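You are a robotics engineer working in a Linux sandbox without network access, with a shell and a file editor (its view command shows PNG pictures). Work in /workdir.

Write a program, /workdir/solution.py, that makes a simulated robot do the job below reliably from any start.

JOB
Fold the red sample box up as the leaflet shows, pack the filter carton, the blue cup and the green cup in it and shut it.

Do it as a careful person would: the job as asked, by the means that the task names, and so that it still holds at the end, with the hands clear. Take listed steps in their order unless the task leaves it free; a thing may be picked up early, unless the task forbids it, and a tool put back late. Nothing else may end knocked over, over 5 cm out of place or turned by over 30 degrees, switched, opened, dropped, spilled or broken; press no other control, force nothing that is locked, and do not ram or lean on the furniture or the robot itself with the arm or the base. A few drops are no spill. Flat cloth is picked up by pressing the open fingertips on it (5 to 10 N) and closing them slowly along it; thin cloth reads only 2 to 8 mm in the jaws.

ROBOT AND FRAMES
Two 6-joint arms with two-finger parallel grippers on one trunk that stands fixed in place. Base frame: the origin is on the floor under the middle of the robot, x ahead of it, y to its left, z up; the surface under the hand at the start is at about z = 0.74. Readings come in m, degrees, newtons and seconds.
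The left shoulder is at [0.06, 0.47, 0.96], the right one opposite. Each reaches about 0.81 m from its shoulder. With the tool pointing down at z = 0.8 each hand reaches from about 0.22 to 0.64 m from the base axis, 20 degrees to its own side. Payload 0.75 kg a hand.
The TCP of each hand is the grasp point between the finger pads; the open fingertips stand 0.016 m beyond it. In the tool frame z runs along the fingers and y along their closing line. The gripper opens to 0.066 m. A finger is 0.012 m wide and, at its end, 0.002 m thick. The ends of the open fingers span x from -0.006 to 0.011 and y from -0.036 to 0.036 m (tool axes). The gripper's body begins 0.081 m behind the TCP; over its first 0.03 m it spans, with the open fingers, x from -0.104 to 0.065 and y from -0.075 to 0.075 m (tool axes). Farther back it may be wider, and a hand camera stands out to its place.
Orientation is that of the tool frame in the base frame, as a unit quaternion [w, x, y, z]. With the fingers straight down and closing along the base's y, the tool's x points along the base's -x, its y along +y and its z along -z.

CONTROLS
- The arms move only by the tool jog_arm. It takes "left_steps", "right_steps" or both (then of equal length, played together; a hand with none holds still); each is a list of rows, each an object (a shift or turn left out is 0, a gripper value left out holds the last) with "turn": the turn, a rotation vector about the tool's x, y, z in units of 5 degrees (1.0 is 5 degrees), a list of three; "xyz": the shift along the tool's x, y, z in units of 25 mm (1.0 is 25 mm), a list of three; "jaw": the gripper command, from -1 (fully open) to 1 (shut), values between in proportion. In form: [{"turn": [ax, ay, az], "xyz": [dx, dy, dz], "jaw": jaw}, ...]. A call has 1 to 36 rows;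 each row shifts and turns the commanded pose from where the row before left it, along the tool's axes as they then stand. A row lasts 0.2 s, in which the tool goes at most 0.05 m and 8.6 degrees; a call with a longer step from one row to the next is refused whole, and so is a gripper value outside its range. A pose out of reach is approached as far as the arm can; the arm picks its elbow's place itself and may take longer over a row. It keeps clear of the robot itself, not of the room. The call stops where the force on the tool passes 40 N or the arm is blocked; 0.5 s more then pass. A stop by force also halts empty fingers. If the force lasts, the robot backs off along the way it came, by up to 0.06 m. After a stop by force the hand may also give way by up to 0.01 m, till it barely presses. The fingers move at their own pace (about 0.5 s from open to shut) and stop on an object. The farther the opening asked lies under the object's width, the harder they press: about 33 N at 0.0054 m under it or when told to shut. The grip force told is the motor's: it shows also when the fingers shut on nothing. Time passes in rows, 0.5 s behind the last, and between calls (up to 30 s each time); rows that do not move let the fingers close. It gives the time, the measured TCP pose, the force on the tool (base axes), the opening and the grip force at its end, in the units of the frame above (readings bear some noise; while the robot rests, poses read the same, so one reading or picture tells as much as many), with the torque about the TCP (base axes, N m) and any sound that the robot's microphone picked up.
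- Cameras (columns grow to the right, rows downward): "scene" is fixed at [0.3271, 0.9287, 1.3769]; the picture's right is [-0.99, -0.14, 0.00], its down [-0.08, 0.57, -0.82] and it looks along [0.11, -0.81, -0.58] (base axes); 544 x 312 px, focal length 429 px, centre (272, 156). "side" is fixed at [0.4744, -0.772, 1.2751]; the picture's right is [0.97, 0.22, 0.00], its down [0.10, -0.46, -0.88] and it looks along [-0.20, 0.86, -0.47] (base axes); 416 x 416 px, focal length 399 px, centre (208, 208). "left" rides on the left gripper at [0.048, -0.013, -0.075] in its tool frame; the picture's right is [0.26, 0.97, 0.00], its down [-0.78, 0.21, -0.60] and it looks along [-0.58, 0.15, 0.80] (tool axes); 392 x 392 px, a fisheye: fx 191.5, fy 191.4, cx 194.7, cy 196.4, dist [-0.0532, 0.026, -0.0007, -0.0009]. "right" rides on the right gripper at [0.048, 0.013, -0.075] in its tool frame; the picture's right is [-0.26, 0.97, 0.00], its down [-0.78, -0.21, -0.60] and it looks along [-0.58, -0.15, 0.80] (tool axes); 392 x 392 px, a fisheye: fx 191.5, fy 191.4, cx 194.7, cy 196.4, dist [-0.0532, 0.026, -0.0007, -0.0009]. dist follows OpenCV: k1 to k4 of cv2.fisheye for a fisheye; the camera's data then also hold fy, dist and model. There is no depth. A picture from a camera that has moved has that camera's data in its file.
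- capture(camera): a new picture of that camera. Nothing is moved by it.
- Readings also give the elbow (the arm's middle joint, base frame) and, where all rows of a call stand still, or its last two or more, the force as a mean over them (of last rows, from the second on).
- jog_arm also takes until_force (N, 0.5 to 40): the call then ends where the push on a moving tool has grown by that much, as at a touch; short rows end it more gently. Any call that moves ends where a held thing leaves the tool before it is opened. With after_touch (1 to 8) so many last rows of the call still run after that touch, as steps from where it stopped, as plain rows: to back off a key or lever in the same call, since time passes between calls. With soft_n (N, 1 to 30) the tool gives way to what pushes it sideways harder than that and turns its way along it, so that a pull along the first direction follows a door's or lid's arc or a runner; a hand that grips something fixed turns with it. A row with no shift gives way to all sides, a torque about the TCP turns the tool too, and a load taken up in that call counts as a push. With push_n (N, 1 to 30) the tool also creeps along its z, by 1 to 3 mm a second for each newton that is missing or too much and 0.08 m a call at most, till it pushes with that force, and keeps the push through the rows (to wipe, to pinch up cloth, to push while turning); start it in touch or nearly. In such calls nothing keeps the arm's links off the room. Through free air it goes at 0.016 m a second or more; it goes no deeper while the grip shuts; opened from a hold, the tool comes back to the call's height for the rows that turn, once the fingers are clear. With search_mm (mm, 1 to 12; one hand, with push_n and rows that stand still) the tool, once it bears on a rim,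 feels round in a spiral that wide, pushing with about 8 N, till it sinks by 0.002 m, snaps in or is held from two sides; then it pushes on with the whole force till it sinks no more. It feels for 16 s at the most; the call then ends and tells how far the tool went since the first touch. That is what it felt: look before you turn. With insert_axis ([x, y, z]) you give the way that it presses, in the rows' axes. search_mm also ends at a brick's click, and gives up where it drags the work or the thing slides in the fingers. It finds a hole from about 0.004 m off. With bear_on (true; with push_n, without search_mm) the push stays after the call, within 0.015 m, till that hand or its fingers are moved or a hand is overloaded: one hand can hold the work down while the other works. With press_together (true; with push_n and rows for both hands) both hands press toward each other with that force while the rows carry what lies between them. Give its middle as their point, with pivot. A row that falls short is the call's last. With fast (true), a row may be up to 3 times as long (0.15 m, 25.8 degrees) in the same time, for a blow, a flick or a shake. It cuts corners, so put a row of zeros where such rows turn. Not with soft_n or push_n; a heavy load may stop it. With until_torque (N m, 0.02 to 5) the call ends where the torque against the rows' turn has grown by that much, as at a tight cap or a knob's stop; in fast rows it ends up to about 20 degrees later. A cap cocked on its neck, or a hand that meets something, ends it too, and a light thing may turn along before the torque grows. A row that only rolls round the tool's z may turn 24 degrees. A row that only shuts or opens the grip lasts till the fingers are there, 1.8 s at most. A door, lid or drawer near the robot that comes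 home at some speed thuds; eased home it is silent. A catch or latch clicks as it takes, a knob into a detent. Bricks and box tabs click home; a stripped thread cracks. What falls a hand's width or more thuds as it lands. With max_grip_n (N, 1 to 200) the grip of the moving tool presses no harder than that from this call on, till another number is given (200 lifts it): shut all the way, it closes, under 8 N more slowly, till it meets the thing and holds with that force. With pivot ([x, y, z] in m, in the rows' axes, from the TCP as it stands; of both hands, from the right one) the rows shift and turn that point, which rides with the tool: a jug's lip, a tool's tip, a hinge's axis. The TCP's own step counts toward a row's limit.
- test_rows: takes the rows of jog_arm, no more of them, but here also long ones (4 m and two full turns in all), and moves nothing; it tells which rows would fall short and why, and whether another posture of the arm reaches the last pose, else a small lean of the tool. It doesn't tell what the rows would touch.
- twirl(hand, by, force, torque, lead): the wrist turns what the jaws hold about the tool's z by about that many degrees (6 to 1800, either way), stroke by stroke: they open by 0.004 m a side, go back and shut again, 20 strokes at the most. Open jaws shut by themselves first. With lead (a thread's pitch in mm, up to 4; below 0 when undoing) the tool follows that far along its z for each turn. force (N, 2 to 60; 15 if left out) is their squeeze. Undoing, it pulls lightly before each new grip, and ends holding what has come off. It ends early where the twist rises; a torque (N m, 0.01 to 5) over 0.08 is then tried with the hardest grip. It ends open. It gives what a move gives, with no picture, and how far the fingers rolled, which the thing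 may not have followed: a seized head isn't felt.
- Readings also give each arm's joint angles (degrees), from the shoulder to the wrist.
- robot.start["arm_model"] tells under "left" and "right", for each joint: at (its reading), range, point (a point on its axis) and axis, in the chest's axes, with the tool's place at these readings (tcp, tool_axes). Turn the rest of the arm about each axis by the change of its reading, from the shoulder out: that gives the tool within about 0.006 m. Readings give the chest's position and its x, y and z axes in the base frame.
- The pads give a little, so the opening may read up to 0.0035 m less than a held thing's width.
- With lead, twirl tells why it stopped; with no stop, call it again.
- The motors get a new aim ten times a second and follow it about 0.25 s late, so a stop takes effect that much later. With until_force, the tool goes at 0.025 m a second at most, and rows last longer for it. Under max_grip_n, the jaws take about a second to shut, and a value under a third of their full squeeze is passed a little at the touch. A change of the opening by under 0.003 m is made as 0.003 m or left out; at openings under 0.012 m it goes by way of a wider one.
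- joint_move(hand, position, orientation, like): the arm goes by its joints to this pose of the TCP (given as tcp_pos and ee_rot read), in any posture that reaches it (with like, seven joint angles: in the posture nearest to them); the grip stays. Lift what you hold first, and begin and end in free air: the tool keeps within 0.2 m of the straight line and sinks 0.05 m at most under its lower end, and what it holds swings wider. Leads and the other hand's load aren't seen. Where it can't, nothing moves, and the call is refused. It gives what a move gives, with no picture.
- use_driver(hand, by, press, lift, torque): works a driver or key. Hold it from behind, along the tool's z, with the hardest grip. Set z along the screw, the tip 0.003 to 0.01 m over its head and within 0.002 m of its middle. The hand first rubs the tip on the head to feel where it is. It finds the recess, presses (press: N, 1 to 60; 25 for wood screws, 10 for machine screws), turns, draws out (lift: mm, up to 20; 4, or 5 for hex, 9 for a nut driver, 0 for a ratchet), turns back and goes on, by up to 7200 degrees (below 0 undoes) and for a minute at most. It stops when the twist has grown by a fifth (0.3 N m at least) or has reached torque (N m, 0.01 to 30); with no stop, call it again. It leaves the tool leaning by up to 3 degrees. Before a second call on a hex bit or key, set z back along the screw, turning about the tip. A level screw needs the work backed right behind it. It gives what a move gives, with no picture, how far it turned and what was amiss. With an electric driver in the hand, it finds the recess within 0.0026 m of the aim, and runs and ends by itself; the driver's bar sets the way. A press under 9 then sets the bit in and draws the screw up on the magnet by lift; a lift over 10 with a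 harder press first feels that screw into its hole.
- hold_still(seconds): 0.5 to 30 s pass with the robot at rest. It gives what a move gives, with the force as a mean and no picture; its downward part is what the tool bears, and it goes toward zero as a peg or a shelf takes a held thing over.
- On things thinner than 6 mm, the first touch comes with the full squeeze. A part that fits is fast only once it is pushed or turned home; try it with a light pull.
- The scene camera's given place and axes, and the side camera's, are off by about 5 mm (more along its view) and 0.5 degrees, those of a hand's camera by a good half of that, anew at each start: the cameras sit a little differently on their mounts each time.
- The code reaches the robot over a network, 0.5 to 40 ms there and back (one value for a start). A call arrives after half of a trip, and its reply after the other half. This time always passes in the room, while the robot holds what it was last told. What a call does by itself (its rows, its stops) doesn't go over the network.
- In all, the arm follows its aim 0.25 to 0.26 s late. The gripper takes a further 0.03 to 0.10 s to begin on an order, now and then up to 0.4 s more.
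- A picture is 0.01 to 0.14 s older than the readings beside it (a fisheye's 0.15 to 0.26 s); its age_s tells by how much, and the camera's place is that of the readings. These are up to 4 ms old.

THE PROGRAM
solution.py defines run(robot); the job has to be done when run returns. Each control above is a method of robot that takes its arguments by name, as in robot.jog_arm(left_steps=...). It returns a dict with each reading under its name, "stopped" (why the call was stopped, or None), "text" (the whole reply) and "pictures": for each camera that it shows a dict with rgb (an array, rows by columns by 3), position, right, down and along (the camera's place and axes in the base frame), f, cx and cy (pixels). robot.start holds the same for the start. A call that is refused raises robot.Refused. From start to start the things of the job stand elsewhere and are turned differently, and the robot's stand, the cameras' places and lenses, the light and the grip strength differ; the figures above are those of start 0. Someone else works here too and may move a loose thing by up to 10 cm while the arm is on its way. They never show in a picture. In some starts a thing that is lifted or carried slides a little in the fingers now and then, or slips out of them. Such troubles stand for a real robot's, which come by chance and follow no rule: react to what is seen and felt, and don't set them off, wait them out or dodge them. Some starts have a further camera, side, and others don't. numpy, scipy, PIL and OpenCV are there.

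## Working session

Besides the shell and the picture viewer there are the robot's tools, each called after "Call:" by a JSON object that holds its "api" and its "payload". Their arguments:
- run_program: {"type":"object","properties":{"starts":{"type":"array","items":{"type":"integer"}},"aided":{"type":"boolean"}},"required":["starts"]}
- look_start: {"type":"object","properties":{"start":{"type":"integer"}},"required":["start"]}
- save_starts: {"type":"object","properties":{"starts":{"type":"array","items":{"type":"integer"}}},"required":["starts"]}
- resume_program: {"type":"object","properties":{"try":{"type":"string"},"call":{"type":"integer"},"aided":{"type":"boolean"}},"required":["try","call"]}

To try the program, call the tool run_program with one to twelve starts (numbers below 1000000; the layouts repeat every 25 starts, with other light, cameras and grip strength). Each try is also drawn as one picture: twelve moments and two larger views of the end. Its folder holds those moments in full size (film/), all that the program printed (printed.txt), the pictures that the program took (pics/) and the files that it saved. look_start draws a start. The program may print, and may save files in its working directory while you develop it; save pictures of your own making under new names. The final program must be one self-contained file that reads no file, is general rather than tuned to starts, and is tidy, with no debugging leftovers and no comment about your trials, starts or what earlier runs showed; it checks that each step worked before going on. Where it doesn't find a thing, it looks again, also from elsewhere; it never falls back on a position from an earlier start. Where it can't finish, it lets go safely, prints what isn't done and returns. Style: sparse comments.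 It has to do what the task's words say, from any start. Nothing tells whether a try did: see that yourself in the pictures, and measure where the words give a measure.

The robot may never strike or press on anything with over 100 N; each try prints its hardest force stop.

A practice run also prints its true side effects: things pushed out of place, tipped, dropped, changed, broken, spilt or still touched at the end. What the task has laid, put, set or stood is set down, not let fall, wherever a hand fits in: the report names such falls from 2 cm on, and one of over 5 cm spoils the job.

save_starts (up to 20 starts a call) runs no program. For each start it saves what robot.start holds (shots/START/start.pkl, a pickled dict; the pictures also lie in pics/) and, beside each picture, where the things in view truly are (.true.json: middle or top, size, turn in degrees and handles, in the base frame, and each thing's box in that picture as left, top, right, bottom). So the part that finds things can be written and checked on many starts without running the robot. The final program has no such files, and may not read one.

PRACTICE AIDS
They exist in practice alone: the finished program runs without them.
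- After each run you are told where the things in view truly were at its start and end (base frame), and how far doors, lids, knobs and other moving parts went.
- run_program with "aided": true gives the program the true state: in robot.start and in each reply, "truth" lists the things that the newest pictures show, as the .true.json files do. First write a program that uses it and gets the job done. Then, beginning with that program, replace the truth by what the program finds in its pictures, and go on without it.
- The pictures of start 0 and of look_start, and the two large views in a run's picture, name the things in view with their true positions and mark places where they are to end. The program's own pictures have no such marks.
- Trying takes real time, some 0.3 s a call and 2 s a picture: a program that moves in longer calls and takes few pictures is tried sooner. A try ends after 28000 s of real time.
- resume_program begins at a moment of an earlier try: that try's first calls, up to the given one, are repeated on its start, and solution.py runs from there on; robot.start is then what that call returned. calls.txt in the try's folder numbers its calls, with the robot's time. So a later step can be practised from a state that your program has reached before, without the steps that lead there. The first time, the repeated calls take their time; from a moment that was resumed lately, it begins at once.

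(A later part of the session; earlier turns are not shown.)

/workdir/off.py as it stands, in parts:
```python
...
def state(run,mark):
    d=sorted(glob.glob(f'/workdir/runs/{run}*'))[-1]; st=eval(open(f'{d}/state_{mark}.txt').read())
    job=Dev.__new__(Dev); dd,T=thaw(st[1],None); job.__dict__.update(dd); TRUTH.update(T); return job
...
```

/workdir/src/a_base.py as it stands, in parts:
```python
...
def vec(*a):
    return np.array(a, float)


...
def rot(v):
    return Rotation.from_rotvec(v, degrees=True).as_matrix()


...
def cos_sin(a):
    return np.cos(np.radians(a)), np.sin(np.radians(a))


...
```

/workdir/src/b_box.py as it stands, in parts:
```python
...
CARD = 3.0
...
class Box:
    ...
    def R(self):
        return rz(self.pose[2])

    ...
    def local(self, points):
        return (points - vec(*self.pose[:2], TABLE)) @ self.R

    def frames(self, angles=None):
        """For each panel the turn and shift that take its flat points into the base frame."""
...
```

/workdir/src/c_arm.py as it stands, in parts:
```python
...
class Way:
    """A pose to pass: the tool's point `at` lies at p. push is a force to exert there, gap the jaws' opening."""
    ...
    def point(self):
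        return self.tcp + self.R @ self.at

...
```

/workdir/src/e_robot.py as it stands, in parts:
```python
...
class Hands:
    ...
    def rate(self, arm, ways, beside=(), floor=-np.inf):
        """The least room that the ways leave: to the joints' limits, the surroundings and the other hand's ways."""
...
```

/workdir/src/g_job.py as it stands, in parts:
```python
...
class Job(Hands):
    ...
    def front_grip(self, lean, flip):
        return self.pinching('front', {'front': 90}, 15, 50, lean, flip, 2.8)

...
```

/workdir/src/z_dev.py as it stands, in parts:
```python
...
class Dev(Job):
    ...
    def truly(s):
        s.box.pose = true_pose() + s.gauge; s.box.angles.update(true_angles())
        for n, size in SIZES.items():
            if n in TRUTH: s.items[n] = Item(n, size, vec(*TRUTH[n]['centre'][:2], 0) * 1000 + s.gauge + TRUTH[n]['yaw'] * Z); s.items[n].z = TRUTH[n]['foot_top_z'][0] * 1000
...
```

```bash
cd /workdir && cat src/e_robot.py src/z_dev.py
```

```text
# ---------------------------------------------------------------- moving

PLATE = vec(-300, -700, 775), vec(178, 700, 835)
VIEWS = ((0, 0, 0), (-25, 15, 70), (0, 30, 110), (20, 10, -40), (-35, 35, -90), (-35, 15, -130))


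class Stopped(Failed):
    pass


class Hands:
    """Both arms, what stands round them, and moves that keep clear of it."""
    carrying = False

    def __init__(self, robot):
        self.robot, self.sounds = robot, ''
        self.left, self.right = self.arms = [Arm(name, robot.start) for name in SIGN]
        self.box, self.stand, self.items = None, None, {}

    def other(self, arm):
        return self.left if arm is self.right else self.right

    def take(self, reply):
        for arm in self.arms:
            arm.read(reply)
        self.sounds += str(reply.get('heard') or '')
        return reply

    def wait(self, seconds):
        self.take(self.robot.hold_still(seconds=seconds))

    def picture(self, arm):
        camera = Camera(self.robot.capture(camera=arm.name)['pictures'][arm.name])
        camera.p, camera.R = arm.camera_pose()
        return camera

    def send(self, steps, rest=0, **options):
        """Plays each arm's steps (joints, opening, push, point pushed with), then rest rows that stand still."""
        steps = {arm: s + [s[-1]] * rest for arm, s in steps.items()}
        done, count = 0, len(next(iter(steps.values())))
        for _ in range(30):
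            rows = {arm.name + '_steps': [arm.row(*step) for step in s[done:done + 36]] for arm, s in steps.items()}
            stopped = self.take(self.robot.jog_arm(**rows, **options))['stopped']
            if stopped:
                # A stop drops the commands of both arms. Card that gives way in the jaws causes one, too.
                steps = {arm: steps.get(arm) or [(arm.aim, arm.gap, arm.push, arm.at)] * count for arm in self.arms}
                for arm in self.arms:
                    arm.restart()
                if 'left the tool' not in stopped or self.carrying:
                    break
            done += max(int(re.search(r'row (\d+)', stopped + ' row 1')[1]) - 1, 0) if stopped else 36
            if done >= count:
                return
        raise Stopped(stopped)

    def move(self, paths, pace=12, rest=0):
        """Takes each arm straight through its list of ways, pace mm a row."""
        steps = {arm: [(arm.aim, arm.gap, arm.push)] for arm in paths}
        for ways in zip(*paths.values()):
            legs = [(arm, way, *arm.pose(steps[arm][-1][0]), *steps[arm][-1][1:3]) for arm, way in zip(paths, ways)]
            n = max(max(1, np.linalg.norm(way.tcp - p) / pace, np.linalg.norm(rotvec(R.T @ way.R)) / 5,
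                        np.linalg.norm(way.push - push) / 4) for _, way, p, R, _, push in legs)
            for t in np.linspace(0, 1, int(np.ceil(n)) + 1)[1:]:
                for arm, way, p, R, gap, push in legs:
                    turn, point = R @ rot(rotvec(R.T @ way.R) * t), p + R @ way.at
                    q = arm.joints(point + (way.point - point) * t - turn @ way.at, turn)
                    opening = gap if way.gap is None else gap + (way.gap - gap) * t
                    steps[arm].append((q, opening, push + (way.push - push) * t, way.at))
        self.send({arm: s[1:] for arm, s in steps.items()}, rest)

    def settle(self, arm, within=1.0):
        for _ in range(4):
            if np.linalg.norm(arm.pose()[0] - arm.pose(arm.aim)[0]) < within:
                break
            arm.correct()
            self.send({arm: [(arm.aim, arm.gap)]}, 1)

    def room_distance(self, points):
        near = block_distance(points, *PLATE)
        if self.stand is None:
            for corner in (vec(440, 10, 0), vec(550, -90, 0)):
                near = np.minimum(near, block_distance(points, corner, vec(1000, 800, TABLE + 270)))
        else:
            beside = map_coordinates(self.stand, ((points - GROUND[0, 0])[..., :2] / CELL).T, order=1, mode='nearest')
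            near = np.minimum(near, np.maximum(beside.T, points[..., 2] - TABLE - 270))
        for item in self.items.values():
            near = np.minimum(near, item.distance(points))
        return near

    def clearance(self, arm, q):
        points, other = arm.body(q), self.other(arm)
        return min(points[:, 2].min() - TABLE, self.room_distance(points).min(), self.box.distance(points).min(),
                   apart((*arm.pose(q), arm.gap), (*other.pose(other.aim), other.gap)))

    def travel(self, arm, way, rest=0):
        """Through free air to a way, by the joints and over whatever lies between."""
        if way.gap is not None and way.gap < arm.gap:
            arm.gap = way.gap
        ends = [arm.pose(arm.aim), (way.tcp, way.R)]
        home = unit((shoulder(arm.side) - way.tcp) * [1, 1, 0])
        best, route = -np.inf, None
        for shift in (0 * Z, 40 * Z, 80 * Z, 140 * Z, 80 * Z + 80 * home, 200 * Z + 60 * home):
            stops = [arm.aim, *(arm.joints(p + shift, R) for p, R in ends), arm.joints(*ends[1])]
            path = np.vstack([np.linspace(a, b, 2 + int(self.rows_between(arm, a, b)))[1:]
                              for a, b in zip(stops, stops[1:]) if abs(b - a).max() > 1e-3] or [stops[-1]])
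            room = [self.clearance(arm, q) for q in [arm.aim, *path]]
            score = min(room) - min(room[0], room[-1], 20) - 5 * max(0, 15 - path[:, 2].min())
            if score > best:
                best, route = score, path
            if score > -1:
                break
        steps = [(q, arm.gap) for q in route]
        if way.gap is not None and way.gap != arm.gap:
            steps += [(route[-1], way.gap)] * 3
        self.send({arm: steps}, rest)
        arm.learn()

    @staticmethod
    def rows_between(arm, a, b):
        v = np.array([jacobian(arm.side, q) @ (b - a) for q in (a, (a + b) / 2, b)])
        return max(np.linalg.norm(v[:, :3], axis=1).max() / 30, np.linalg.norm(v[:, 3:], axis=1).max() / 6.5,
                   abs(b - a).max() / 7)

    def park(self, arm):
        self.travel(arm, Way(vec(290, 310 * arm.side, 950), tool(-40 * arm.side, 0), gap=OPEN))

    def reachable(self, arm, ways):
        return all(slack(arm.joints(way.tcp, way.R)) >= 0 for way in ways)

    def rate(self, arm, ways, beside=(), floor=-np.inf):
        """The least room that the ways leave: to the joints' limits, the surroundings and the other hand's ways."""
        joints = np.array([arm.joints(way.tcp, way.R) for way in ways])
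        room = min(30, 2 * min(map(slack, joints)), 120 - abs(np.diff(joints, axis=0)).max(initial=0))
        for way in ways:
            if room > floor:
                gap = way.gap or 0.0
                points = way.tcp + hull(gap) @ way.R.T
                body = points[hull(gap)[:, 2] < -40]
                room = min(room, self.room_distance(points).min(), body[:, 2].min() - TABLE,
                           *(apart((way.tcp, way.R, gap), (w.tcp, w.R, w.gap or 0.0)) for w in beside))
        return room

    def choose(self, arm, plan, *options, beside=()):
        """Of the plan's options, each in order of preference, those that leave most room."""
        best, choice = -np.inf, None
        for index in itertools.product(*(range(len(o)) for o in options)):
            values = [o[i] for o, i in zip(options, index)]
            if 30 - sum(index) > best:
                room = self.rate(arm, plan(*values), beside, best + sum(index)) - sum(index)
                if room > best:
                    best, choice = room, values
        self.room = best
        return choice

    def view_of(self, arm, R, points, heights=(110, 150)):
        """A clear pose, turned as R, from which the hand's camera sees most of the points."""
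        camera = copy.copy(self.lens[arm.name])
        centre, best, choice = points.mean(0), -np.inf, None
        for dx, dy, z in itertools.product(range(-200, 121, 40), range(-80, 241, 40), heights):
            way = Way(vec(centre[0] + dx, centre[1] + dy * arm.side, TABLE + z), R, gap=OPEN)
            camera.p, camera.R = way.tcp + R @ arm.mount[0], R @ arm.mount[1]
            pixels = camera.project(points)
            seen = camera.covers(pixels, 15) & ((pixels[:, 1] < 140) | (abs(pixels[:, 0] - 195) < 60))
            score = (seen * np.minimum(1, 230 / np.linalg.norm(points - camera.p, axis=1)) ** 2).mean()
            if score > best and self.reachable(arm, [way]) and self.clearance(arm, arm.joints(way.tcp, R)) > 35:
                best, choice = score, way
        return choice

    def survey(self):
        """Finds the flat blank and measures the arms' errors against its outline."""
        cameras = [Camera(p) for p in self.robot.start['pictures'].values()]
        self.lens = {name: Camera(self.robot.start['pictures'][name]) for name in SIGN}
        pose = find_blank(cameras)
        self.box = Box(*pose)
        for arm in self.arms:
            way = Way(vec(290, 310 * arm.side, 1000), tool(-40 * arm.side, 0))
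            self.take(self.robot.joint_move(hand=arm.name, position=(way.tcp / 1000).tolist(),
                                            orientation=np.roll(Rotation.from_matrix(way.R).as_quat(), 1).tolist()))
            arm.restart()
            arm.sent = inverse(arm.side, way.tcp, way.R)
        shots = []
        for arm in self.arms:
            for turn, tilt, roll in VIEWS:
                way = self.view_of(arm, tool((turn - 50) * arm.side, tilt, roll * arm.side), self.box.world(RIM))
                if way:
                    self.travel(arm, way, rest=3)
                    shots.append((arm, arm.q, self.picture(arm)))
            self.park(arm)
        fingers = {}
        for arm in self.arms:
            move, firmness = arm.fit_fingers([camera for a, _, camera in shots if a is arm])
            fingers[arm] = move, weights(firmness, vec(0.4, 0.4, 0.4, 0.1, 0.1, 0.1))
        for search in (10, 3):
            views = []
            for arm, q, camera in shots:
                camera.p, camera.R = arm.camera_pose(q)
                found = sight_blank(camera, self.box, search)
                if found:
                    camera.move(found[0])
                    views.append((arm, q, (self.box.local(camera.p), self.box.R.T @ camera.R),
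                                  weights(found[1], vec(0.4, 0.4, 0.4, 0.08, 0.08, 0.08))))
            self.box.pose, misfit = calibrate(self.arms, views, fingers, self.box.pose)
            log('cal', pose, self.box.pose, misfit)


# ================================================================ development harness
import pickle, base64, zlib, time, io, traceback
LOG = open('log.txt', 'w'); REC = []; TRUTH = {}
def log(*a):
    f = lambda x: np.round(x, 1).tolist() if isinstance(x, (np.ndarray, float, np.floating)) else x
    print(*[f(x) for x in a], file=LOG, flush=True)
SHORT = {'front wall': 'front', 'wall top': 'top', 'inner wall': 'inner', 'back wall': 'back', 'lid': 'lid', 'lid flap': 'flap'}
for _n, _s in SIGN.items():
    SHORT.update({_n + ' side': ('side', _s), _n + ' front ear': ('front ear', _s), _n + ' back ear': ('back ear', _s), _n + ' lid wing': ('wing', _s)})
def abbr(k): return k if isinstance(k, str) else ''.join(w[0] for w in k[0].split()) + 'LR'[k[1] < 0]
class Proxy:
    def __init__(s, r, n=0): s.r, s.n, s.start, s.Refused = r, n, r.start, r.Refused; s.note(r.start)
    def note(s, rep):
        s.t = rep.get('time_s', getattr(s, 't', 0))
        for t in rep.get('truth') or []: TRUTH[t['name']] = dict(t, n=s.n)
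    def __getattr__(s, k):
        def f(**a):
            s.n += 1; rep = getattr(s.r, k)(**a); s.note(rep); s.last = rep
            if rep.get('stopped'): log('STOP', rep['stopped'][:150])
            if rep.get('heard'): log('HEARD', rep['heard'])
            return rep
        return f
def true_angles(): return {SHORT[n[15:]]: t['now'] for n, t in TRUTH.items() if n[15:] in SHORT and 'now' in t}
def true_pose():
    b = TRUTH['red sample box']; return vec(b['centre'][0] * 1000, b['centre'][1] * 1000, wrap(b['yaw'] + 90))
def freeze(o):
    class P(pickle.Pickler):
        def persistent_id(s, x):
            if isinstance(x, Proxy): return 'robot'
            if isinstance(x, type) and globals().get(x.__name__) is x and x.__module__ == Proxy.__module__: return 'class ' + x.__name__
    f = io.BytesIO(); P(f).dump(o); return base64.b64encode(zlib.compress(f.getvalue())).decode()
def thaw(txt, robot):
    class U(pickle.Unpickler):
        def persistent_load(s, k): return robot if k == 'robot' else globals()[k[6:]]
    return U(io.BytesIO(zlib.decompress(base64.b64decode(txt)))).load()
class Dev(Job):
    gauge = np.zeros(3); tag = ''
    def say(s, tag, *arms):
        a = true_angles(); o = []
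        for arm in arms:
            at = arm.at; p, R = arm.pose(arm.aim); o += [arm.name[0], 'aim', s.box.local(p + R @ at), 'err', (arm.where(at) - p - R @ at) @ s.box.R, 'F', (arm.force @ s.box.R).round(), 'w', round(arm.width, 1)]
        d = true_pose() + s.gauge - s.box.pose if TRUTH else np.zeros(3); b = TRUTH.get('red sample box', {})
        ch = {k: v for k, v in a.items() if abs(v - s.__dict__.setdefault('said', {}).get(k, 0)) > 0.6}; s.said.update(ch)
        log(f'[{s.robot.t:.0f}]', tag, *o, ' '.join(f'{abbr(k)}={v:.0f}' for k, v in ch.items()), *(['box', d.round()] if abs(d).max() > 1.5 else []), *(['tilt', b.get('tilt'), b['centre'][2]] if b.get('tilt') else []))
    def truly(s):
        s.box.pose = true_pose() + s.gauge; s.box.angles.update(true_angles())
        for n, size in SIZES.items():
            if n in TRUTH: s.items[n] = Item(n, size, vec(*TRUTH[n]['centre'][:2], 0) * 1000 + s.gauge + TRUTH[n]['yaw'] * Z); s.items[n].z = TRUTH[n]['foot_top_z'][0] * 1000
    def look(s, *a, **k): s.truly()
    def keep(s, name, camera, tag):
        REC.append(dict(cam=name, tag=tag, camera=dict(camera.__dict__), truth=dict(TRUTH), angles=true_angles(), pose=true_pose() + s.gauge if TRUTH else None, belief=(s.box.pose.copy(), dict(s.box.angles)), bodies=[a.body(a.q) for a in s.arms], gaps=[a.width for a in s.arms]))
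    def picture(s, arm):
        c = super().picture(arm); s.keep(arm.name, c, s.tag); return c
    def snap(s, tag, *names):
        s.tag = tag
        for n in names or ('side', 'scene'):
            if n in SIGN: s.picture(getattr(s, n))
            else: s.keep(n, Camera(s.robot.capture(camera=n)['pictures'][n]), tag)
    def survey(s):
        super().survey()
        if TRUTH: s.gauge = s.box.pose - true_pose(); log('gauge', s.gauge, [a.offsets.round(1).tolist() for a in s.arms])
    def mark(s, name):
        log('MARK', name, s.robot.n)
        for c in s.lens.values(): c.rgb = np.zeros_like(c.rgb)
        open(f'state_{name}.txt', 'w').write(repr((s.robot.n, freeze((s.__dict__, TRUTH)))))
def run(robot):
    t0 = time.time(); job = None
    if STATE:
        robot = Proxy(robot, STATE[0]); job = Test.__new__(Test); d, T = thaw(STATE[1], robot); job.__dict__.update(d); T.update(TRUTH); TRUTH.update(T)
    else: job = Test(Proxy(robot))
    try: job.test(STAGE)
    except Exception: log(*[l.strip()[:160] for l in traceback.format_exc().split('\n') if 'File' in l and 'line' in l or 'Error' in l or 'Failed' in l or 'Refused' in l][1:]); job.snap('error')
    finally:
        pickle.dump(REC, open('rec.pkl', 'wb')); log('END', job.robot.n, job.robot.t, 'real', round(time.time() - t0))
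```

```bash
cd /workdir && cat src/g_job.py; cat x7.py
```

```text
# ---------------------------------------------------------------- folding

FORK = 30.0
# front wall, wall top, inner wall, tool's tilt, opening, push (below 0: room to the card)
FIRST_ROLL = ((92, 9, 8, 20, OPEN, 8), (90, 22, 12, 20, OPEN, 8), (84, 42, 14, 20, OPEN, 5), (79, 62, 16, 20, OPEN, 5),
              (76, 82, 18, 20, OPEN, 5), (66, 66, 16, 20, OPEN, 2), (53, 50, 12, 20, OPEN, -5))
SECOND_ROLL = ((48, 40, 14, 20, 50, -12), (52, 46, 14, 20, 50, 0), (62, 60, 16, 20, 50, 2), (72, 72, 18, 20, 50, 3),
               (80, 82, 22, 18, 50, 4), (85, 88, 30, 12, 46, 5), (87, 92, 42, 6, 37, 5), (88, 92, 58, 0, 28, 4),
               (90, 92, 70, 0, 19, 0))


def fingers(finger, gap):
    return np.vstack([finger_points(f, gap, 2) for f in ((finger,) if finger else (1, -1))])


def resting(point, R, finger=0, gap=0.0):
    """The way in which a fingertip stands on a level face at the point."""
    way = Way(point, R, tip(finger, gap), gap=gap)
    way.tcp[2] += point[2] - (way.tcp + fingers(finger, gap) @ R.T)[:, 2].min()
    return way


class Job(Hands):
    def turned(self, azimuth, tilt, roll=0, side=1):
        return tool(self.box.pose[2] + azimuth * side, tilt, roll * side)

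    def against(self, name, angles, R, finger, gap, reach, slide=0.0, push=0.0, off=0.0):
        """The way in which a finger bears on the outer face of a panel folded to these angles."""
        turn, shift = self.box.frames(angles)[name]
        way = Way(self.box.point(name, reach, slide, -CARD / 2, angles), R, tip(finger, gap), turn[:, 2] * push, gap)
        flat, outline = (way.tcp + fingers(finger, gap) @ R.T - shift) @ turn, PANELS[name][3]
        over = ((flat[:, :2] > outline.min(0)) & (flat[:, :2] < outline.max(0))).all(1)
        way.tcp -= turn[:, 2] * (flat[over, 2].max(initial=0) + off)
        return way

    def best_hold(self, arm, spots, work):
        """The way to press on one of the spots that leaves most room to the other hand's work."""
        best, choice = -np.inf, None
        work = [(way.tcp, way.R, way.gap) for way in work]
        for spot, azimuth, tilt, roll in itertools.product(spots, (-35, -60, -85, -110), (15, 25, 35), (0, 90, -90)):
            way = resting(self.box.world(*spot), self.turned(azimuth, tilt, roll, arm.side))
            if self.reachable(arm, [way]):
                points = way.tcp + hull(0.0) @ way.R.T
                room = min(self.box.distance(points, skip=['base']).min() + 10, self.room_distance(points).min(), 30)
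                for other in work:
                    if room - tilt / 10 > best:
                        room = min(room, apart((way.tcp, way.R, 0.0), other))
                if room - tilt / 10 > best:
                    best, choice = room - tilt / 10, way
                    info = *spot, azimuth, tilt, roll, room
        log('hold', *info)
        return choice

    def hold(self, arm, way, force=15):
        arm.holding = way
        self.travel(arm, way.shifted(Z * 20))
        self.move({arm: [way.shifted(Z * 3)]}, 6)
        self.settle(arm, 1.5)
        self.move({arm: [way.shifted(0, -Z * force)]}, 3)

    def release(self, arm):
        way = Way(arm.where(arm.holding.at), arm.holding.R, arm.holding.at)
        self.move({arm: [way, way.shifted(20 * Z)]}, 8)

    def scoop(self, arm, crease, edge, inward, R, finger, top, force, lift):
        """Raises a flat panel by friction: a fingertip pushes hard on its edge and follows it up."""
        box, other = self.box, self.other(arm)
        self.travel(arm, resting(box.world(*edge, 20) - 6 * box.R @ inward, R, finger, FORK))
        self.look(arm)
        inward, force = box.R @ inward, box.R @ force
        start = resting(box.world(*edge, 0), R, finger, FORK)
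        self.move({arm: [start.shifted(4 * Z - 5 * inward)]}, 6)
        self.settle(arm, 1.5)
        self.move({arm: [start.shifted(-5 * inward, -5 * Z)]}, 3)
        table = arm.where(start.at)[2] - start.point[2]
        self.say('table', arm)
        self.move({arm: [start.shifted(table * Z, -3 * Z), start.shifted(table * Z, force - 3 * Z)],
                   other: [other.holding.shifted(0, -18 * Z - force * k) for k in (0, 0.5)]}, 3, 1)
        self.say('push', arm, other)
        slip = (arm.where(start.at) - start.point) * (1, 1, 0) + table * Z
        hinge, axis = box.point(crease, 0), box.R @ np.cross(PANELS[crease][2], Z)
        ways = [start.shifted(slip, force)]
        for angle in np.arange(4, top + 1, 4):
            turn = rot(axis * angle)
            ways.append(Way(hinge + slip + turn @ (start.point - hinge), R, start.at,
                            turn @ (force + Z * lift * min(1, angle / 10))))
        for i in range(0, len(ways), 3):
            self.move({arm: ways[i:i + 3]}, 3)
            self.say('lifted', arm)
        self.move({arm: [ways[-1].shifted(0)], other: [other.holding.shifted(0, -15 * Z)]}, 5)
        self.move({arm: [start.shifted(Z * (ways[-1].point[2] - TABLE) - 6 * inward),
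                         start.shifted((table + 5) * Z - 6 * inward)]}, 7)
        self.say('off', arm)

    def pinching(self, name, angles, reach, slide, lean, flip, above=0.0):
        """The way in which the jaws straddle a panel, pointing at its crease (lean 0) or along it (90)."""
        turn, way = self.box.frames(angles)[name][0], PANELS[name][2]
        c, s = cos_sin(lean)
        y, z = turn[:, 2] * flip, -turn @ (way * c + abs(np.cross(way, Z)) * s)
        return Way(self.box.point(name, reach, slide, above, angles), np.c_[np.cross(y, z), y, z], tip(0, 0))

    def grip(self, arm, gap, force=200):
        self.send({arm: [(arm.aim, gap, arm.push, arm.at)]}, 2, max_grip_n=force)

    def clamp(self, arm, target, gap=FORK, depth=40):
        """Takes a panel between the jaws; target gives the way for the box as last seen."""
        way = target()
        way.gap = gap
        self.travel(arm, way.shifted(-depth * way.R[:, 2]))
        self.look(arm)
        way = target()
        self.move({arm: [way.shifted((8 - depth) * way.R[:, 2]), way]}, 8)
        self.settle(arm)
        self.grip(arm, 0)

    def unclamp(self, arm, depth=40, gap=24):
        self.grip(arm, gap)
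        p, R = arm.pose(arm.aim)
        self.move({arm: [Way(p - depth * R[:, 2], R)]})

    def twist(self, arm, name, reach, slide, end, flip):
        def at(angle):
            return self.pinching(name, {name: angle}, reach, slide, end, flip, None)
        self.clamp(arm, lambda: at(self.box.angles[name]))
        self.say('shut', arm)
        self.move({arm: [at(a) for a in range(10, 146, 15)]})
        self.say('over', arm, self.other(arm))
        self.wait(10)
        self.move({arm: [at(a) for a in range(130, 80, -15)]})
        self.unclamp(arm)
        self.say('out', arm)

    def fold_ear(self, arm, kind):
        other, far = self.other(arm), 1 if kind == 'front ear' else -1

        def wall():
            name = ('side', other.side)
            R = rot(self.box.R @ Y * 10 * far) @ self.turned(-90, 90 - self.box.angles[name], -90, other.side)
            return Way(self.box.point(name, 28, 38 * far), R, tip(0, 0))
        self.clamp(other, wall)
        self.twist(arm, (kind, arm.side), 38, 3, arm.side, -1)
        self.unclamp(other)

    def raising(self, arm):
        return [self.against('inner', {'front': front, 'top': 3, 'inner': 3}, self.turned(azimuth, tilt, -90, arm.side),
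                             arm.side, OPEN, reach, slide * arm.side, 3)
                for front, azimuth, tilt, reach, slide in (
                    (12, -90, 50, 26, 75), (25, -80, 45, 28, 72), (40, -60, 38, 30, 66), (55, -40, 30, 33, 58),
                    (70, -20, 24, 36, 50), (80, 0, 20, 37, 44), (90, 0, 20, 37, 44))]

    def rolling(self, arm, finger, reach, stops):
        return [self.against('inner', {'front': front, 'top': top, 'inner': inner}, self.turned(0, tilt, -90, arm.side),
                             finger * arm.side, float(gap), reach, 44 * arm.side, max(push, 0), max(-push, 0))
                for front, top, inner, tilt, gap, push in stops]

    def get_under(self, arm, spot, pivot, pitch):
        """The other hand tips the box about a line across it, so that a finger gets under a flat panel."""
        other = self.other(arm)
        self.clamp(other, lambda: self.side_wall(other))
        level, hinge, turn = self.side_wall(other), self.box.world(pivot, 0, 0), rot(self.box.R @ Y * pitch)
        way = resting(self.box.world(*spot, 3), self.turned(-90, 50, -90, arm.side), arm.side, OPEN)
        outside = way.shifted(self.box.R @ Y * 30 * arm.side + 3 * Z)
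        self.travel(arm, outside.shifted(20 * Z))
        self.move({arm: [outside], other: [Way(hinge + turn @ (level.point - hinge), turn @ level.R, level.at)]}, 5)
        self.settle(arm, 1.5)
        self.say('tipped', arm, other)
        self.move({arm: [way]}, 5)
        self.move({other: [level]}, 5)
        self.say('lowered', arm, other)
        self.unclamp(other)

    def shift_item(self, arm, name, pose, azimuth, tilt):
        item = self.items.pop(name)
        R = tool(azimuth, tilt)
        start = Way(vec(*item.pose[:2], TABLE + 7), R, tip(0, 0), gap=OPEN)
        self.travel(arm, start.shifted(-45 * R[:, 2]))
        self.move({arm: [start]}, 8)
        self.settle(arm)
        self.grip(arm, 0)
        self.say('got', arm)
        end = Way(vec(*pose[:2], TABLE + 7), rz(pose[2]) @ R, tip(0, 0))
        start.gap = None
        self.move({arm: [start.shifted(10 * Z), end.shifted(10 * Z)]}, 15)
        self.move({arm: [end]}, 4)
        self.grip(arm, OPEN)
        self.move({arm: [end.shifted(-45 * end.R[:, 2])]})

    def shift_box(self, arm, wall, pose):
        """Slides the box to the pose by a wall."""
        self.clamp(arm, wall)
        start, ways = self.box.pose.copy(), []
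        for t in np.linspace(0, 1, 6)[1:]:
            self.box.pose = start + (pose - start) * t
            ways.append(wall())
        self.move({arm: ways}, 8)
        self.settle(arm)
        self.say('moved', arm)
        self.unclamp(arm)

    def side_wall(self, arm, x=0, pitch=0):
        name = ('side', arm.side)
        R = rot(self.box.R @ Y * pitch) @ self.turned(-90, 90 - self.box.angles[name], -90, arm.side)
        return Way(self.box.point(name, 28, x), R, tip(0, 0))

    def front_grip(self, lean, flip):
        return self.pinching('front', {'front': 90}, 15, 50, lean, flip, 2.8)

    def lid_raising(self, lean, flip):
        ways = [self.pinching('flap', {'back': back}, 24, -45, lean, flip) for back in (0, 10, 20, 30, 45, 60, 75, 90)]
        hinge = self.box.world(-65.5, 0, 0)
        return [way.swung(hinge, self.box.R @ Y * -pitch) for way, pitch in zip(ways, (16, 12, 6, 0, 0, 0, 0, 0))]

    def wing_twisting(self, side, lean, flip, back):
        name, start = ('wing', side), self.box.angles['back']
        return [self.pinching(name, {name: a, 'back': start + (back - start) * min(a / 80, 1)}, 36, 30, lean, flip)
                for a in np.linspace(self.box.angles[name], 145, 9)]

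    def flap_twisting(self, lean, flip, low):
        start = self.box.angles['back']
        stops = [(start + (low - start) * t, 0, self.box.angles['flap'] * (1 - t) + 118 * t) for t in np.linspace(0, 1, 6)]
        stops += [(low + 10, 2, 85), (55, 5, 66), (72, 8, 60), (85, 10, 58), (66, 6, 62), (48, 3, 66)]
        return [self.pinching('flap', {'back': back, 'lid': lid, 'flap': flap}, 24, -30, lean, flip) for back, lid, flap in stops]

    def wedge(self, angles, on_lid, on_flap, lean, flip, slide=-30.0):
        """The way in which one fingertip bears on the lid and the other on the flap, these far from their crease."""
        a = self.box.point('lid', 118 - on_lid, slide, -CARD / 2, angles)
        b = self.box.point('flap', on_flap, slide, -CARD / 2, angles)
        y = unit(b - a)
        z = rot(y * lean) @ np.cross(y, self.box.R @ Y)
        return Way((a + b) / 2, np.c_[np.cross(y * flip, z), y * flip, z], tip(0, 0), gap=np.linalg.norm(b - a))

    def folding_flap(self, lean, flip):
        rest = self.box.angles['flap']
        return [self.wedge({'flap': flap}, on_lid, on_flap, lean, flip)
                for flap, on_lid, on_flap in ((rest, 13, 33), (85, 16, 32), (100, 19, 30), (120, 22, 28), (138, 25, 26))]

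    def shutting(self, lean, flip, stops):
        return [self.wedge({'back': back, 'lid': lid, 'flap': 138}, 25, 26, lean, flip) for back, lid in stops]
class Test(Dev):
    def slide(s, arm, grip, pose):
        start, ways = s.box.pose.copy(), []
        for t in np.linspace(0, 1, 6)[1:]:
            s.box.pose = start + (vec(*pose) - start) * t; ways.append(grip())
        s.move({arm: ways}, 8); s.settle(arm); s.say('slid', arm); s.look()
    def test(s, stage):
        L, R = s.arms; box = s.box; s.look(); s.stand = np.full(GROUND.shape[:2], 500.)
        grip = lambda: s.front_grip(0, 1)
        if stage == 'wings':
            s.slide(L, grip, (365, -80, -45)); s.move({L: [grip().shifted(0, -5*Z)]})
            o = (-30, 1, 30)
            s.clamp(R, lambda: s.flap_twisting(*o)[0]); s.say('shut', R); ways = s.flap_twisting(*o)
            s.move({R: ways[1:6]}); s.say('twisted', R); s.wait(6)
            for w in ways[6:10]: s.move({R: [w]}); s.say('raise', R)
            s.wait(7); s.move({R: ways[10:]}); s.unclamp(R); s.say('out'); s.look()
            s.snap('flap', 'side'); s.mark('flap'); stage = 'flap'
        if stage == 'flap':
            ways = s.folding_flap(-10, 1); log(s.rate(R, ways)); w = ways[0].shifted(-30 * ways[0].R[:, 2]); w.gap = OPEN
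            s.travel(R, w); w = ways[0].shifted(0); w.gap += 14; s.move({R: [w]}, 6); s.settle(R); s.say('at', R)
            for w in ways: s.move({R: [w]}, 4, 2); s.say('fold', R)
            s.snap('wedge', 'side', 'right'); s.mark('wedge'); stage = 'wedge'
        if stage == 'wedge':
            for w in s.shutting(-10, 1, [(62, 6), (75, 10), (88, 16)]): s.move({R: [w]}, 6); s.say('carry', R)
            s.unclamp(L, 55); s.say('let go', R); s.park(L); s.say('parked', R)
            for w in s.shutting(-10, 1, [(90, 25), (90, 35), (90, 45), (90, 55), (90, 65), (90, 75)]): s.move({R: [w]}, 6); s.say('carry', R)
            s.snap('down', 'side', 'right'); s.mark('down')
```

View /workdir/start0/pics/000_side.png

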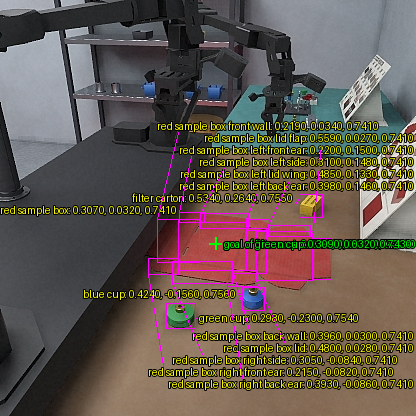

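```bash
cd /workdir && cat show.py off.py t20.py; cat x3.py x4.py x5.py x6.py; ./L . 055; sed -n '/^class Test/,$p' runs/045*/solution.py
```

```text
import argparse,glob
from tl import *
for f in sorted(glob.glob('/workdir/src/[abc]_*.py')): exec(open(f).read())
def cam(r): c=Camera.__new__(Camera); c.__dict__.update(r['camera']); return c
if __name__=='__main__':
    ap=argparse.ArgumentParser(); ap.add_argument('cams'); ap.add_argument('-c',type=int,default=4); ap.add_argument('-s',type=int,default=392); ap.add_argument('-p',type=float,nargs=4,default=[0,0,40,170]); ap.add_argument('-r'); ap.add_argument('-k',default=':'); ap.add_argument('-t'); ap.add_argument('-m',action='store_true')
    a=ap.parse_args(); d=sorted(glob.glob(f'/workdir/runs/{a.r}*'))[-1] if a.r else None
    R=[r for r in rec(d) if r['cam'] in a.cams.split(',') and (not a.t or any(t in str(r['tag']) for t in a.t.split(',')))]
    idx=list(range(len(R))); idx=eval(f'idx[{a.k}]') if ':' in a.k else eval(f'[{a.k}]'); ims=[]
    for i in idx:
        r=R[i]; c=cam(r); box=Box(*(r['belief'][0] if r['pose'] is None else r['pose'])); box.angles.update(r['angles'] or r['belief'][1]); f=a.s/392; o=np.zeros(2); h=a.s
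        if c.dist is None:
            P=box.world(*a.p[:3]); w=c.f[0]*a.p[3]/np.linalg.norm(P-c.p); f=a.s/(2*w); h=int(a.s*.8); o=vec(a.s/2,h*.55)-f*c.project(P)
        im=cv2.warpAffine(c.rgb,np.array([[f,0,o[0]],[0,f,o[1]]]),(a.s,h),flags=cv2.INTER_CUBIC); im=(255*(im/255.)**0.7).astype(np.uint8)
        if a.m:
            for k,(Rk,t) in box.frames().items():
                if k: 
                    for u in c.project(along(np.c_[PANELS[k][3],np.full(len(PANELS[k][3]),1.5)],4,True)[0]@Rk.T+t)*f+o: cv2.circle(im,(int(u[0]+.5),int(u[1]+.5)),0,(0,255,255),-1)
        ims.append(im)
    sheet(ims,a.c,'/workdir/v/a.png',size=(a.s,max(i.shape[0] for i in ims)),labels=[f"{i} {R[i]['tag']}" for i in idx])
"""offline: load a marked state without a robot"""
import glob,sys,os
os.chdir('/tmp')
for f in sorted(glob.glob('/workdir/src/[a-z]_*.py')): exec(compile(open(f).read(),f,'exec'))
def state(run,mark):
    d=sorted(glob.glob(f'/workdir/runs/{run}*'))[-1]; st=eval(open(f'{d}/state_{mark}.txt').read())
    job=Dev.__new__(Dev); dd,T=thaw(st[1],None); job.__dict__.update(dd); TRUTH.update(T); return job
np.set_printoptions(precision=1,suppress=True,linewidth=200)
from off import *
job=state('045','wings'); job.items={}; job.stand=np.full(GROUND.shape[:2],500.); job.truly(); job.items={}
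box=job.box; L,R=job.arms; A=dict(box.angles)
for a in job.arms: a.offsets*=0
box.pose=vec(365,-85,-45); H=[job.pinching('front',{'front':90},15,50,15,1,2.8)]; print(job.rate(L,H))
for lean in (-30,-45):
 for w in job.flap_twisting(lean,1,30): print(lean,box.local(w.point), R.joints(w.tcp,w.R).round(), round(job.rate(R,[w])), round(job.rate(R,[w],H)))
S=[(70,10),(88,14),(90,30),(90,45),(90,60),(90,76)]
for b,l in ((54,8),(40,0)):
 box.angles.update(back=b,lid=l,flap=67)
 for w in job.folding_flap(-15,1)[::2]+job.shutting(-15,1,S)*(b>50): print(box.local(w.point), R.joints(w.tcp,w.R).round(), round(job.rate(R,[w])), round(job.rate(R,[w],H)))
class Test(Dev):
    def side(s, arm):
        sd, box = arm.side, s.box; name = ('side', sd); other = s.other(arm)
        s.hold(other, 0, -30*sd, s.turned(65, 25, 0, sd)); s.say('hold', other)
        R = s.turned(-90, 20, -90, sd)
        s.scoop(arm, name, (0, 142*sd), -Y*sd, R, sd, 45, 5)
        for a, r in ((20, 44), (35, 42), (60, 40), (75, 40), (90, 40), (105, 40), (120, 40), (130, 40), (140, 40)):
            s.move({arm:[s.against(name, {name: a}, R, sd, FORK, r, push=5)]}, 5); s.say(a, arm)
        s.snap('over'); s.wait(10); s.say('held', arm, other)
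        s.move({arm:[s.against(name, {name: b}, R, sd, FORK, 40, off=o) for b,o in ((120,0),(100,0),(80,8))]}, 8); s.say('back', arm)
        s.move({arm:[s.against(name, {name: 80}, R, sd, FORK, 70, off=10)]}); s.release(other); s.truly()
    def test(s, stage):
        s.side(s.left); s.park(s.right); s.side(s.right); s.say('done'); s.snap('done'); s.mark('sides')
class Test(Dev):
    def test(s, stage):
        s.park(s.left)
        for arm, kind in ((s.right, 'front ear'), (s.left, 'back ear'), (s.right, 'back ear'), (s.left, 'front ear')):
            s.fold_ear(arm, kind); s.truly()
        for arm in s.arms: s.park(arm)
        s.snap('done', 'side', 'left'); s.mark('ears')
class Test(Dev):
    def test(s, stage):
        arm, other = s.left, s.right; sd = arm.side; s.look()
        s.move({arm: [s.rolling(arm, 1, r, [(70, 0, 0, 20, OPEN, p)])[0] for r, p in ((37, 0), (37, -22), (40, -22))]}); s.say('again', arm)
        for i, w in enumerate(s.rolling(arm, 1, 40, FIRST_ROLL)):
            s.move({arm: [w], other: [other.holding.shifted(0, -20*Z - 0.7*w.push*(1,1,0))]}, 5); s.say(i, arm)
        s.move({arm: [w.shifted(30*Z)]}); s.say('left'); s.look(); s.mark('first')
        ways = s.rolling(arm, -1, 39, SECOND_ROLL)
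        s.move({arm: [ways[0].shifted(22*Z), ways[0]]})
        for i, w in enumerate(ways[1:]):
            s.move({arm: [w]}, 4); s.say(i, arm)
        s.mark('rolled')
        s.grip(arm, 0); s.say('squeeze', arm)
        for i in range(3): s.wait(2); s.say('squeeze', arm); log(s.robot.last['left_gripper_force'])
        s.snap('end', 'side', 'left')
        s.grip(arm, OPEN); s.say('open'); s.snap('open', 'side', 'left')
class Test(Dev):
    def test(s, stage):
        s.look()
        s.shift_item(s.right, 'blue cup', (330, -450, -20), 30, 10); s.look()
        s.shift_item(s.right, 'green cup', (420, -450, -20), 30, 10); s.look(); s.park(s.right)
        s.shift_box(s.left, lambda: s.side_wall(s.left, 20), vec(400, -50, -32)); s.look(); s.say('there'); log(s.box.pose, [i.pose for i in s.items.values()])
        s.park(s.left); s.snap('there'); s.mark('turned')
[658] slid l aim [-61.3, 45.5, 32.7] err [1.0, -1.7, 0.2] F [-18.0, 4.0, 3.0] w 8.3  box [-0.0, -2.0, -0.0]
[666] shut r aim [226.1, -34.2, 130.7] err [-0.0, 0.3, -0.4] F [8.0, 9.0, -1.0] w 1.8 back=38
[672] twisted r aim [188.3, -30.0, 97.7] err [0.3, 1.6, 2.6] F [2.0, -9.0, 6.0] w 1.8 back=29 flap=116 lid=2
[680] raise r aim [174.8, -30.0, 131.1] err [-2.5, 2.5, 4.7] F [-1.0, 2.0, -8.0] w 1.8 flap=83
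[682] raise r aim [137.0, -30.0, 163.2] err [-0.7, -0.0, 2.8] F [2.0, 2.0, -10.0] w 1.8 beL=87 back=57 flap=66 tilt 1 0.7
[684] raise r aim [81.2, -30.0, 179.7] err [2.1, -0.9, 2.1] F [4.0, -9.0, 1.0] w 1.8 front=90 beL=88 back=73 flap=62 lid=4 tilt 1 0.7
[685] raise r aim [36.6, -30.0, 178.8] err [19.3, -0.3, 3.3] F [5.0, -7.0, 2.0] w 1.8 beL=89 back=81 flap=61 lid=6
[698] out inner=100 front=90 top=81 beL=86 back=41 flap=64 lid=1 box [0.0, -2.0, 0.0]
MARK flap 360
-3.0
[710] at r aim [198.4, -28.4, 122.1] err [8.7, 4.1, 29.5] F [6.0, 6.0, 2.0] w 57.2 flap=75
[712] fold r aim [181.6, -30.0, 122.6] err [7.3, 4.3, 30.3] F [-2.0, -2.0, 4.0] w 42.1 flap=68
[713] fold r aim [175.4, -30.0, 118.8] err [10.9, 4.5, 31.1] F [12.0, 17.0, -8.0] w 39.2 
[714] fold r aim [171.9, -30.0, 114.5] err [13.3, 3.6, 31.9] F [11.0, 15.0, -6.0] w 36.0 flap=71
[716] fold r aim [169.0, -30.0, 108.7] err [13.6, 3.3, 32.6] F [13.0, 16.0, -6.0] w 28.1 flap=78
[717] fold r aim [167.9, -30.0, 103.4] err [12.6, 2.6, 33.8] F [11.0, 11.0, -3.0] w 20.9 flap=84
MARK wedge 373
[720] carry r aim [115.2, -30.0, 137.3] err [14.4, 3.1, 36.9] F [9.0, 15.0, -3.0] w 20.9 back=55 flap=72 lid=2 feR=90
[722] carry r aim [76.6, -30.0, 145.5] err [15.3, 5.2, 42.9] F [4.0, 16.0, -0.0] w 20.9 back=39 flap=68 lid=0
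[724] carry r aim [34.1, -30.0, 141.9] err [14.4, 6.9, 47.5] F [1.0, 9.0, -3.0] w 20.9 
[728] let go r aim [34.1, -30.0, 141.9] err [14.6, 7.3, 48.3] F [1.0, 7.0, -2.0] w 20.9 inner=99
[734] parked r aim [34.1, -30.0, 141.9] err [14.7, 7.8, 49.4] F [1.0, 9.0, -0.0] w 20.9 
[735] carry r aim [15.6, -30.0, 134.2] err [11.7, 7.9, 52.0] F [1.0, -3.0, 3.0] w 20.9 
[736] carry r aim [1.8, -30.0, 124.5] err [11.9, 7.6, 50.7] F [4.0, -12.0, -2.0] w 20.9 
[738] carry r aim [-10.1, -30.0, 112.6] err [9.8, 8.0, 51.8] F [5.0, -12.0, -1.0] w 20.9 
[739] carry r aim [-19.8, -30.0, 98.8] err [7.9, 7.7, 51.7] F [7.0, -12.0, 0.0] w 20.9 
[740] carry r aim [-26.9, -30.0, 83.5] err [6.4, 6.9, 53.4] F [7.0, -12.0, 0.0] w 20.9 
[742] carry r aim [-31.3, -30.0, 67.2] err [6.3, 7.5, 53.6] F [8.0, -11.0, 3.0] w 20.9 
MARK down 387
END 387 741.7 real 39
class Test(Dev):
    def slide(s, arm, grip, pose):
        start, ways = s.box.pose.copy(), []
        for t in np.linspace(0, 1, 6)[1:]:
            s.box.pose = start + (vec(*pose) - start) * t; ways.append(grip())
        s.move({arm: ways}, 8); s.settle(arm); s.say('slid', arm); s.look()
    def test(s, stage):
        L, R = s.arms; box = s.box
        if stage == 'deep':
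            def at(t, w): return Way(s.box.world(-65.6, 44, 9), s.turned(0, t, -90), tip(1, w), gap=0)
            s.grip(L, 0)
            for t in (7, -2, 7, -2): s.move({L: [at(t, L.width)]}, rest=2)
            s.unclamp(L, 60); s.release(R); s.park(R); s.say('latched'); s.look(); s.mark('latched'); stage = 'latched'
        grip = lambda: s.front_grip(0, 1)
        if stage == 'latched':
            s.clamp(L, grip, 30, 55); s.say('got', L); s.slide(L, grip, (330, -60, -50))
            ways = s.lid_raising(*s.choose(R, s.lid_raising, (-30, -45, -15, -60, 0), (1, -1), beside=[grip()])); log(s.room)
            w = ways[0].shifted(-40 * ways[0].R[:, 2]); w.gap = 56; s.travel(R, w)
            hinge = box.world(-65.5, 0, 0); H = [grip().swung(hinge, box.R @ Y * -p) for p in (16, 12, 6, 0, 0, 0, 0, 0)]
            s.move({L: H[:1]}); s.say('pitched', L); log(TRUTH['red sample box lid flap']['centre'], ways[0].point)
            s.move({R: ways[:1]}, 8); s.grip(R, 0); s.say('shut', R)
            for h, w in zip(H[1:], ways[1:]): s.move({L: [h], R: [w]}, 10); s.say('up', R, L)
            s.wait(8); s.move({R: ways[-2:-4:-1]}); s.unclamp(R); s.say('out'); s.look(); s.snap('back', 'side', 'right'); s.mark('back'); stage = 'back'
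        if stage == 'back':
            for sd, pose in ((-1, None), (1, (305, -70, -78))):
                if pose: s.park(R); s.slide(L, grip, pose)
                o = s.choose(R, lambda *a: s.wing_twisting(sd, *a), (60, 70), (1, -1), (55, 70, 88), beside=[grip()]); log(o, s.room)
                s.clamp(R, lambda: s.wing_twisting(sd, *o)[0]); s.say('shut', R); ways = s.wing_twisting(sd, *o)
                for w in ways[1:]: s.move({R: [w]}); s.say('twist', R)
                s.snap('over', 'side'); s.wait(12); s.say('held'); s.move({R: ways[-2:-5:-1]}); s.unclamp(R); s.say('out'); s.look()
            s.park(R); s.slide(L, grip, (330, -60, -50)); s.snap('wings', 'side'); s.mark('wings')
```

```bash
cd /workdir && cat > t21.py <<'EOF'
from off import *
job=state('055','flap'); job.truly(); job.items={}; job.stand=None
box=job.box; L,R=job.arms; A=dict(box.angles); print(A)
for a in job.arms: a.offsets*=0
def wedge(angles,on_lid,turn,gap,lean,flip,slide):
    # lid finger tip on the lid, tool turned by `turn` off the lid's plane
    T=box.frames(angles)['lid'][0]; n=T[:,2]; d=T[:,0]; yb=box.R@Y
    c,s=cos_sin(turn); z=-d*c+n*s; y=n*c+d*s; z=rot(y*lean)@z
    Rm=np.c_[np.cross(y*flip,z),y*flip,z]
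    return Way(box.point('lid',118-on_lid,slide,-CARD/2,angles),Rm,vec(4.5,-flip*gap/2,16.2),gap=gap)
def path(lean,flip,slide):
    S=[(41,1,-15,0,66),(41,1,18,0,66),(60,4,16,22,66),(78,7,13,44,46),(78,7,25,18,22),(88,16,25,18,22)]
    E=[(90,l,25,18,22) for l in (30,45,60,76)]
    return [[wedge({'back':b,'lid':l},o,t,g,lean,flip,slide) for b,l,o,t,g in P] for P in (S,E)]
w=path(-30,1,-30)[0][3]; print(box.local(w.tcp), box.R.T@w.R[:,2])
res=[]
for x,y,yaw in itertools.product((320,350,380),(-30,-70,-110,-150),(-20,-35,-50,-65,-80)):
    box.pose=vec(x,y,yaw); H=[job.front_grip(0,1)]; h=job.rate(L,H)
    if h<5: continue
    for lean,flip in itertools.product((-60,-45,-30,-15,0,15,30,45),(1,-1)):
        S,E=path(lean,flip,-30); r=job.rate(R,S+E,floor=0)
        if r>0: res.append((min(r,h,job.rate(R,S,H)),r,h,x,y,yaw,lean,flip))
for r in sorted(res)[::-1][:30]: print(np.round(r))
EOF
python3 t21.py
```

```text
{'base': 0.0, 'front': 89.6, 'top': 80.9, 'inner': 99.6, 'back': 40.7, 'lid': 0.6, 'flap': 64.5, ('side', 1): 88.8, ('front ear', 1): 89.6, ('back ear', 1): 86.1, ('wing', 1): 85.0, ('side', -1): 88.8, ('front ear', -1): 90.2, ('back ear', -1): 86.2, ('wing', -1): 85.7}
[ 82.  -34.2 181.9] [-0.7  0.5 -0.6]
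[ 19.  19.  21. 380. -70. -35. -15.   1.]
[  8.   8.  21. 380. -70. -35. -30.   1.]
[  8.   8.   8. 380. -30. -35. -30.   1.]
[   7.    7.   11.  350. -110.  -35.    0.    1.]
[   7.   13.    7.  350. -110.  -50.    0.    1.]
[   5.    5.    9.  320. -110.  -65.    0.    1.]
[  4.   4.  27. 350. -70. -35.   0.   1.]
[  4.   4.  25. 350. -70. -50.   0.   1.]
[  2.   2.  27. 350. -30. -50. -15.   1.]
[  2.   2.  25. 350. -70. -50. -15.   1.]
[   2.    2.    7.  350. -110.  -50.  -15.    1.]
[  0.   0.   5. 350. -70. -65. -15.   1.]
[ -11.    6.   15.  320. -110.  -50.   15.    1.]
[ -11.    1.    7.  350. -110.  -50.   15.    1.]
```

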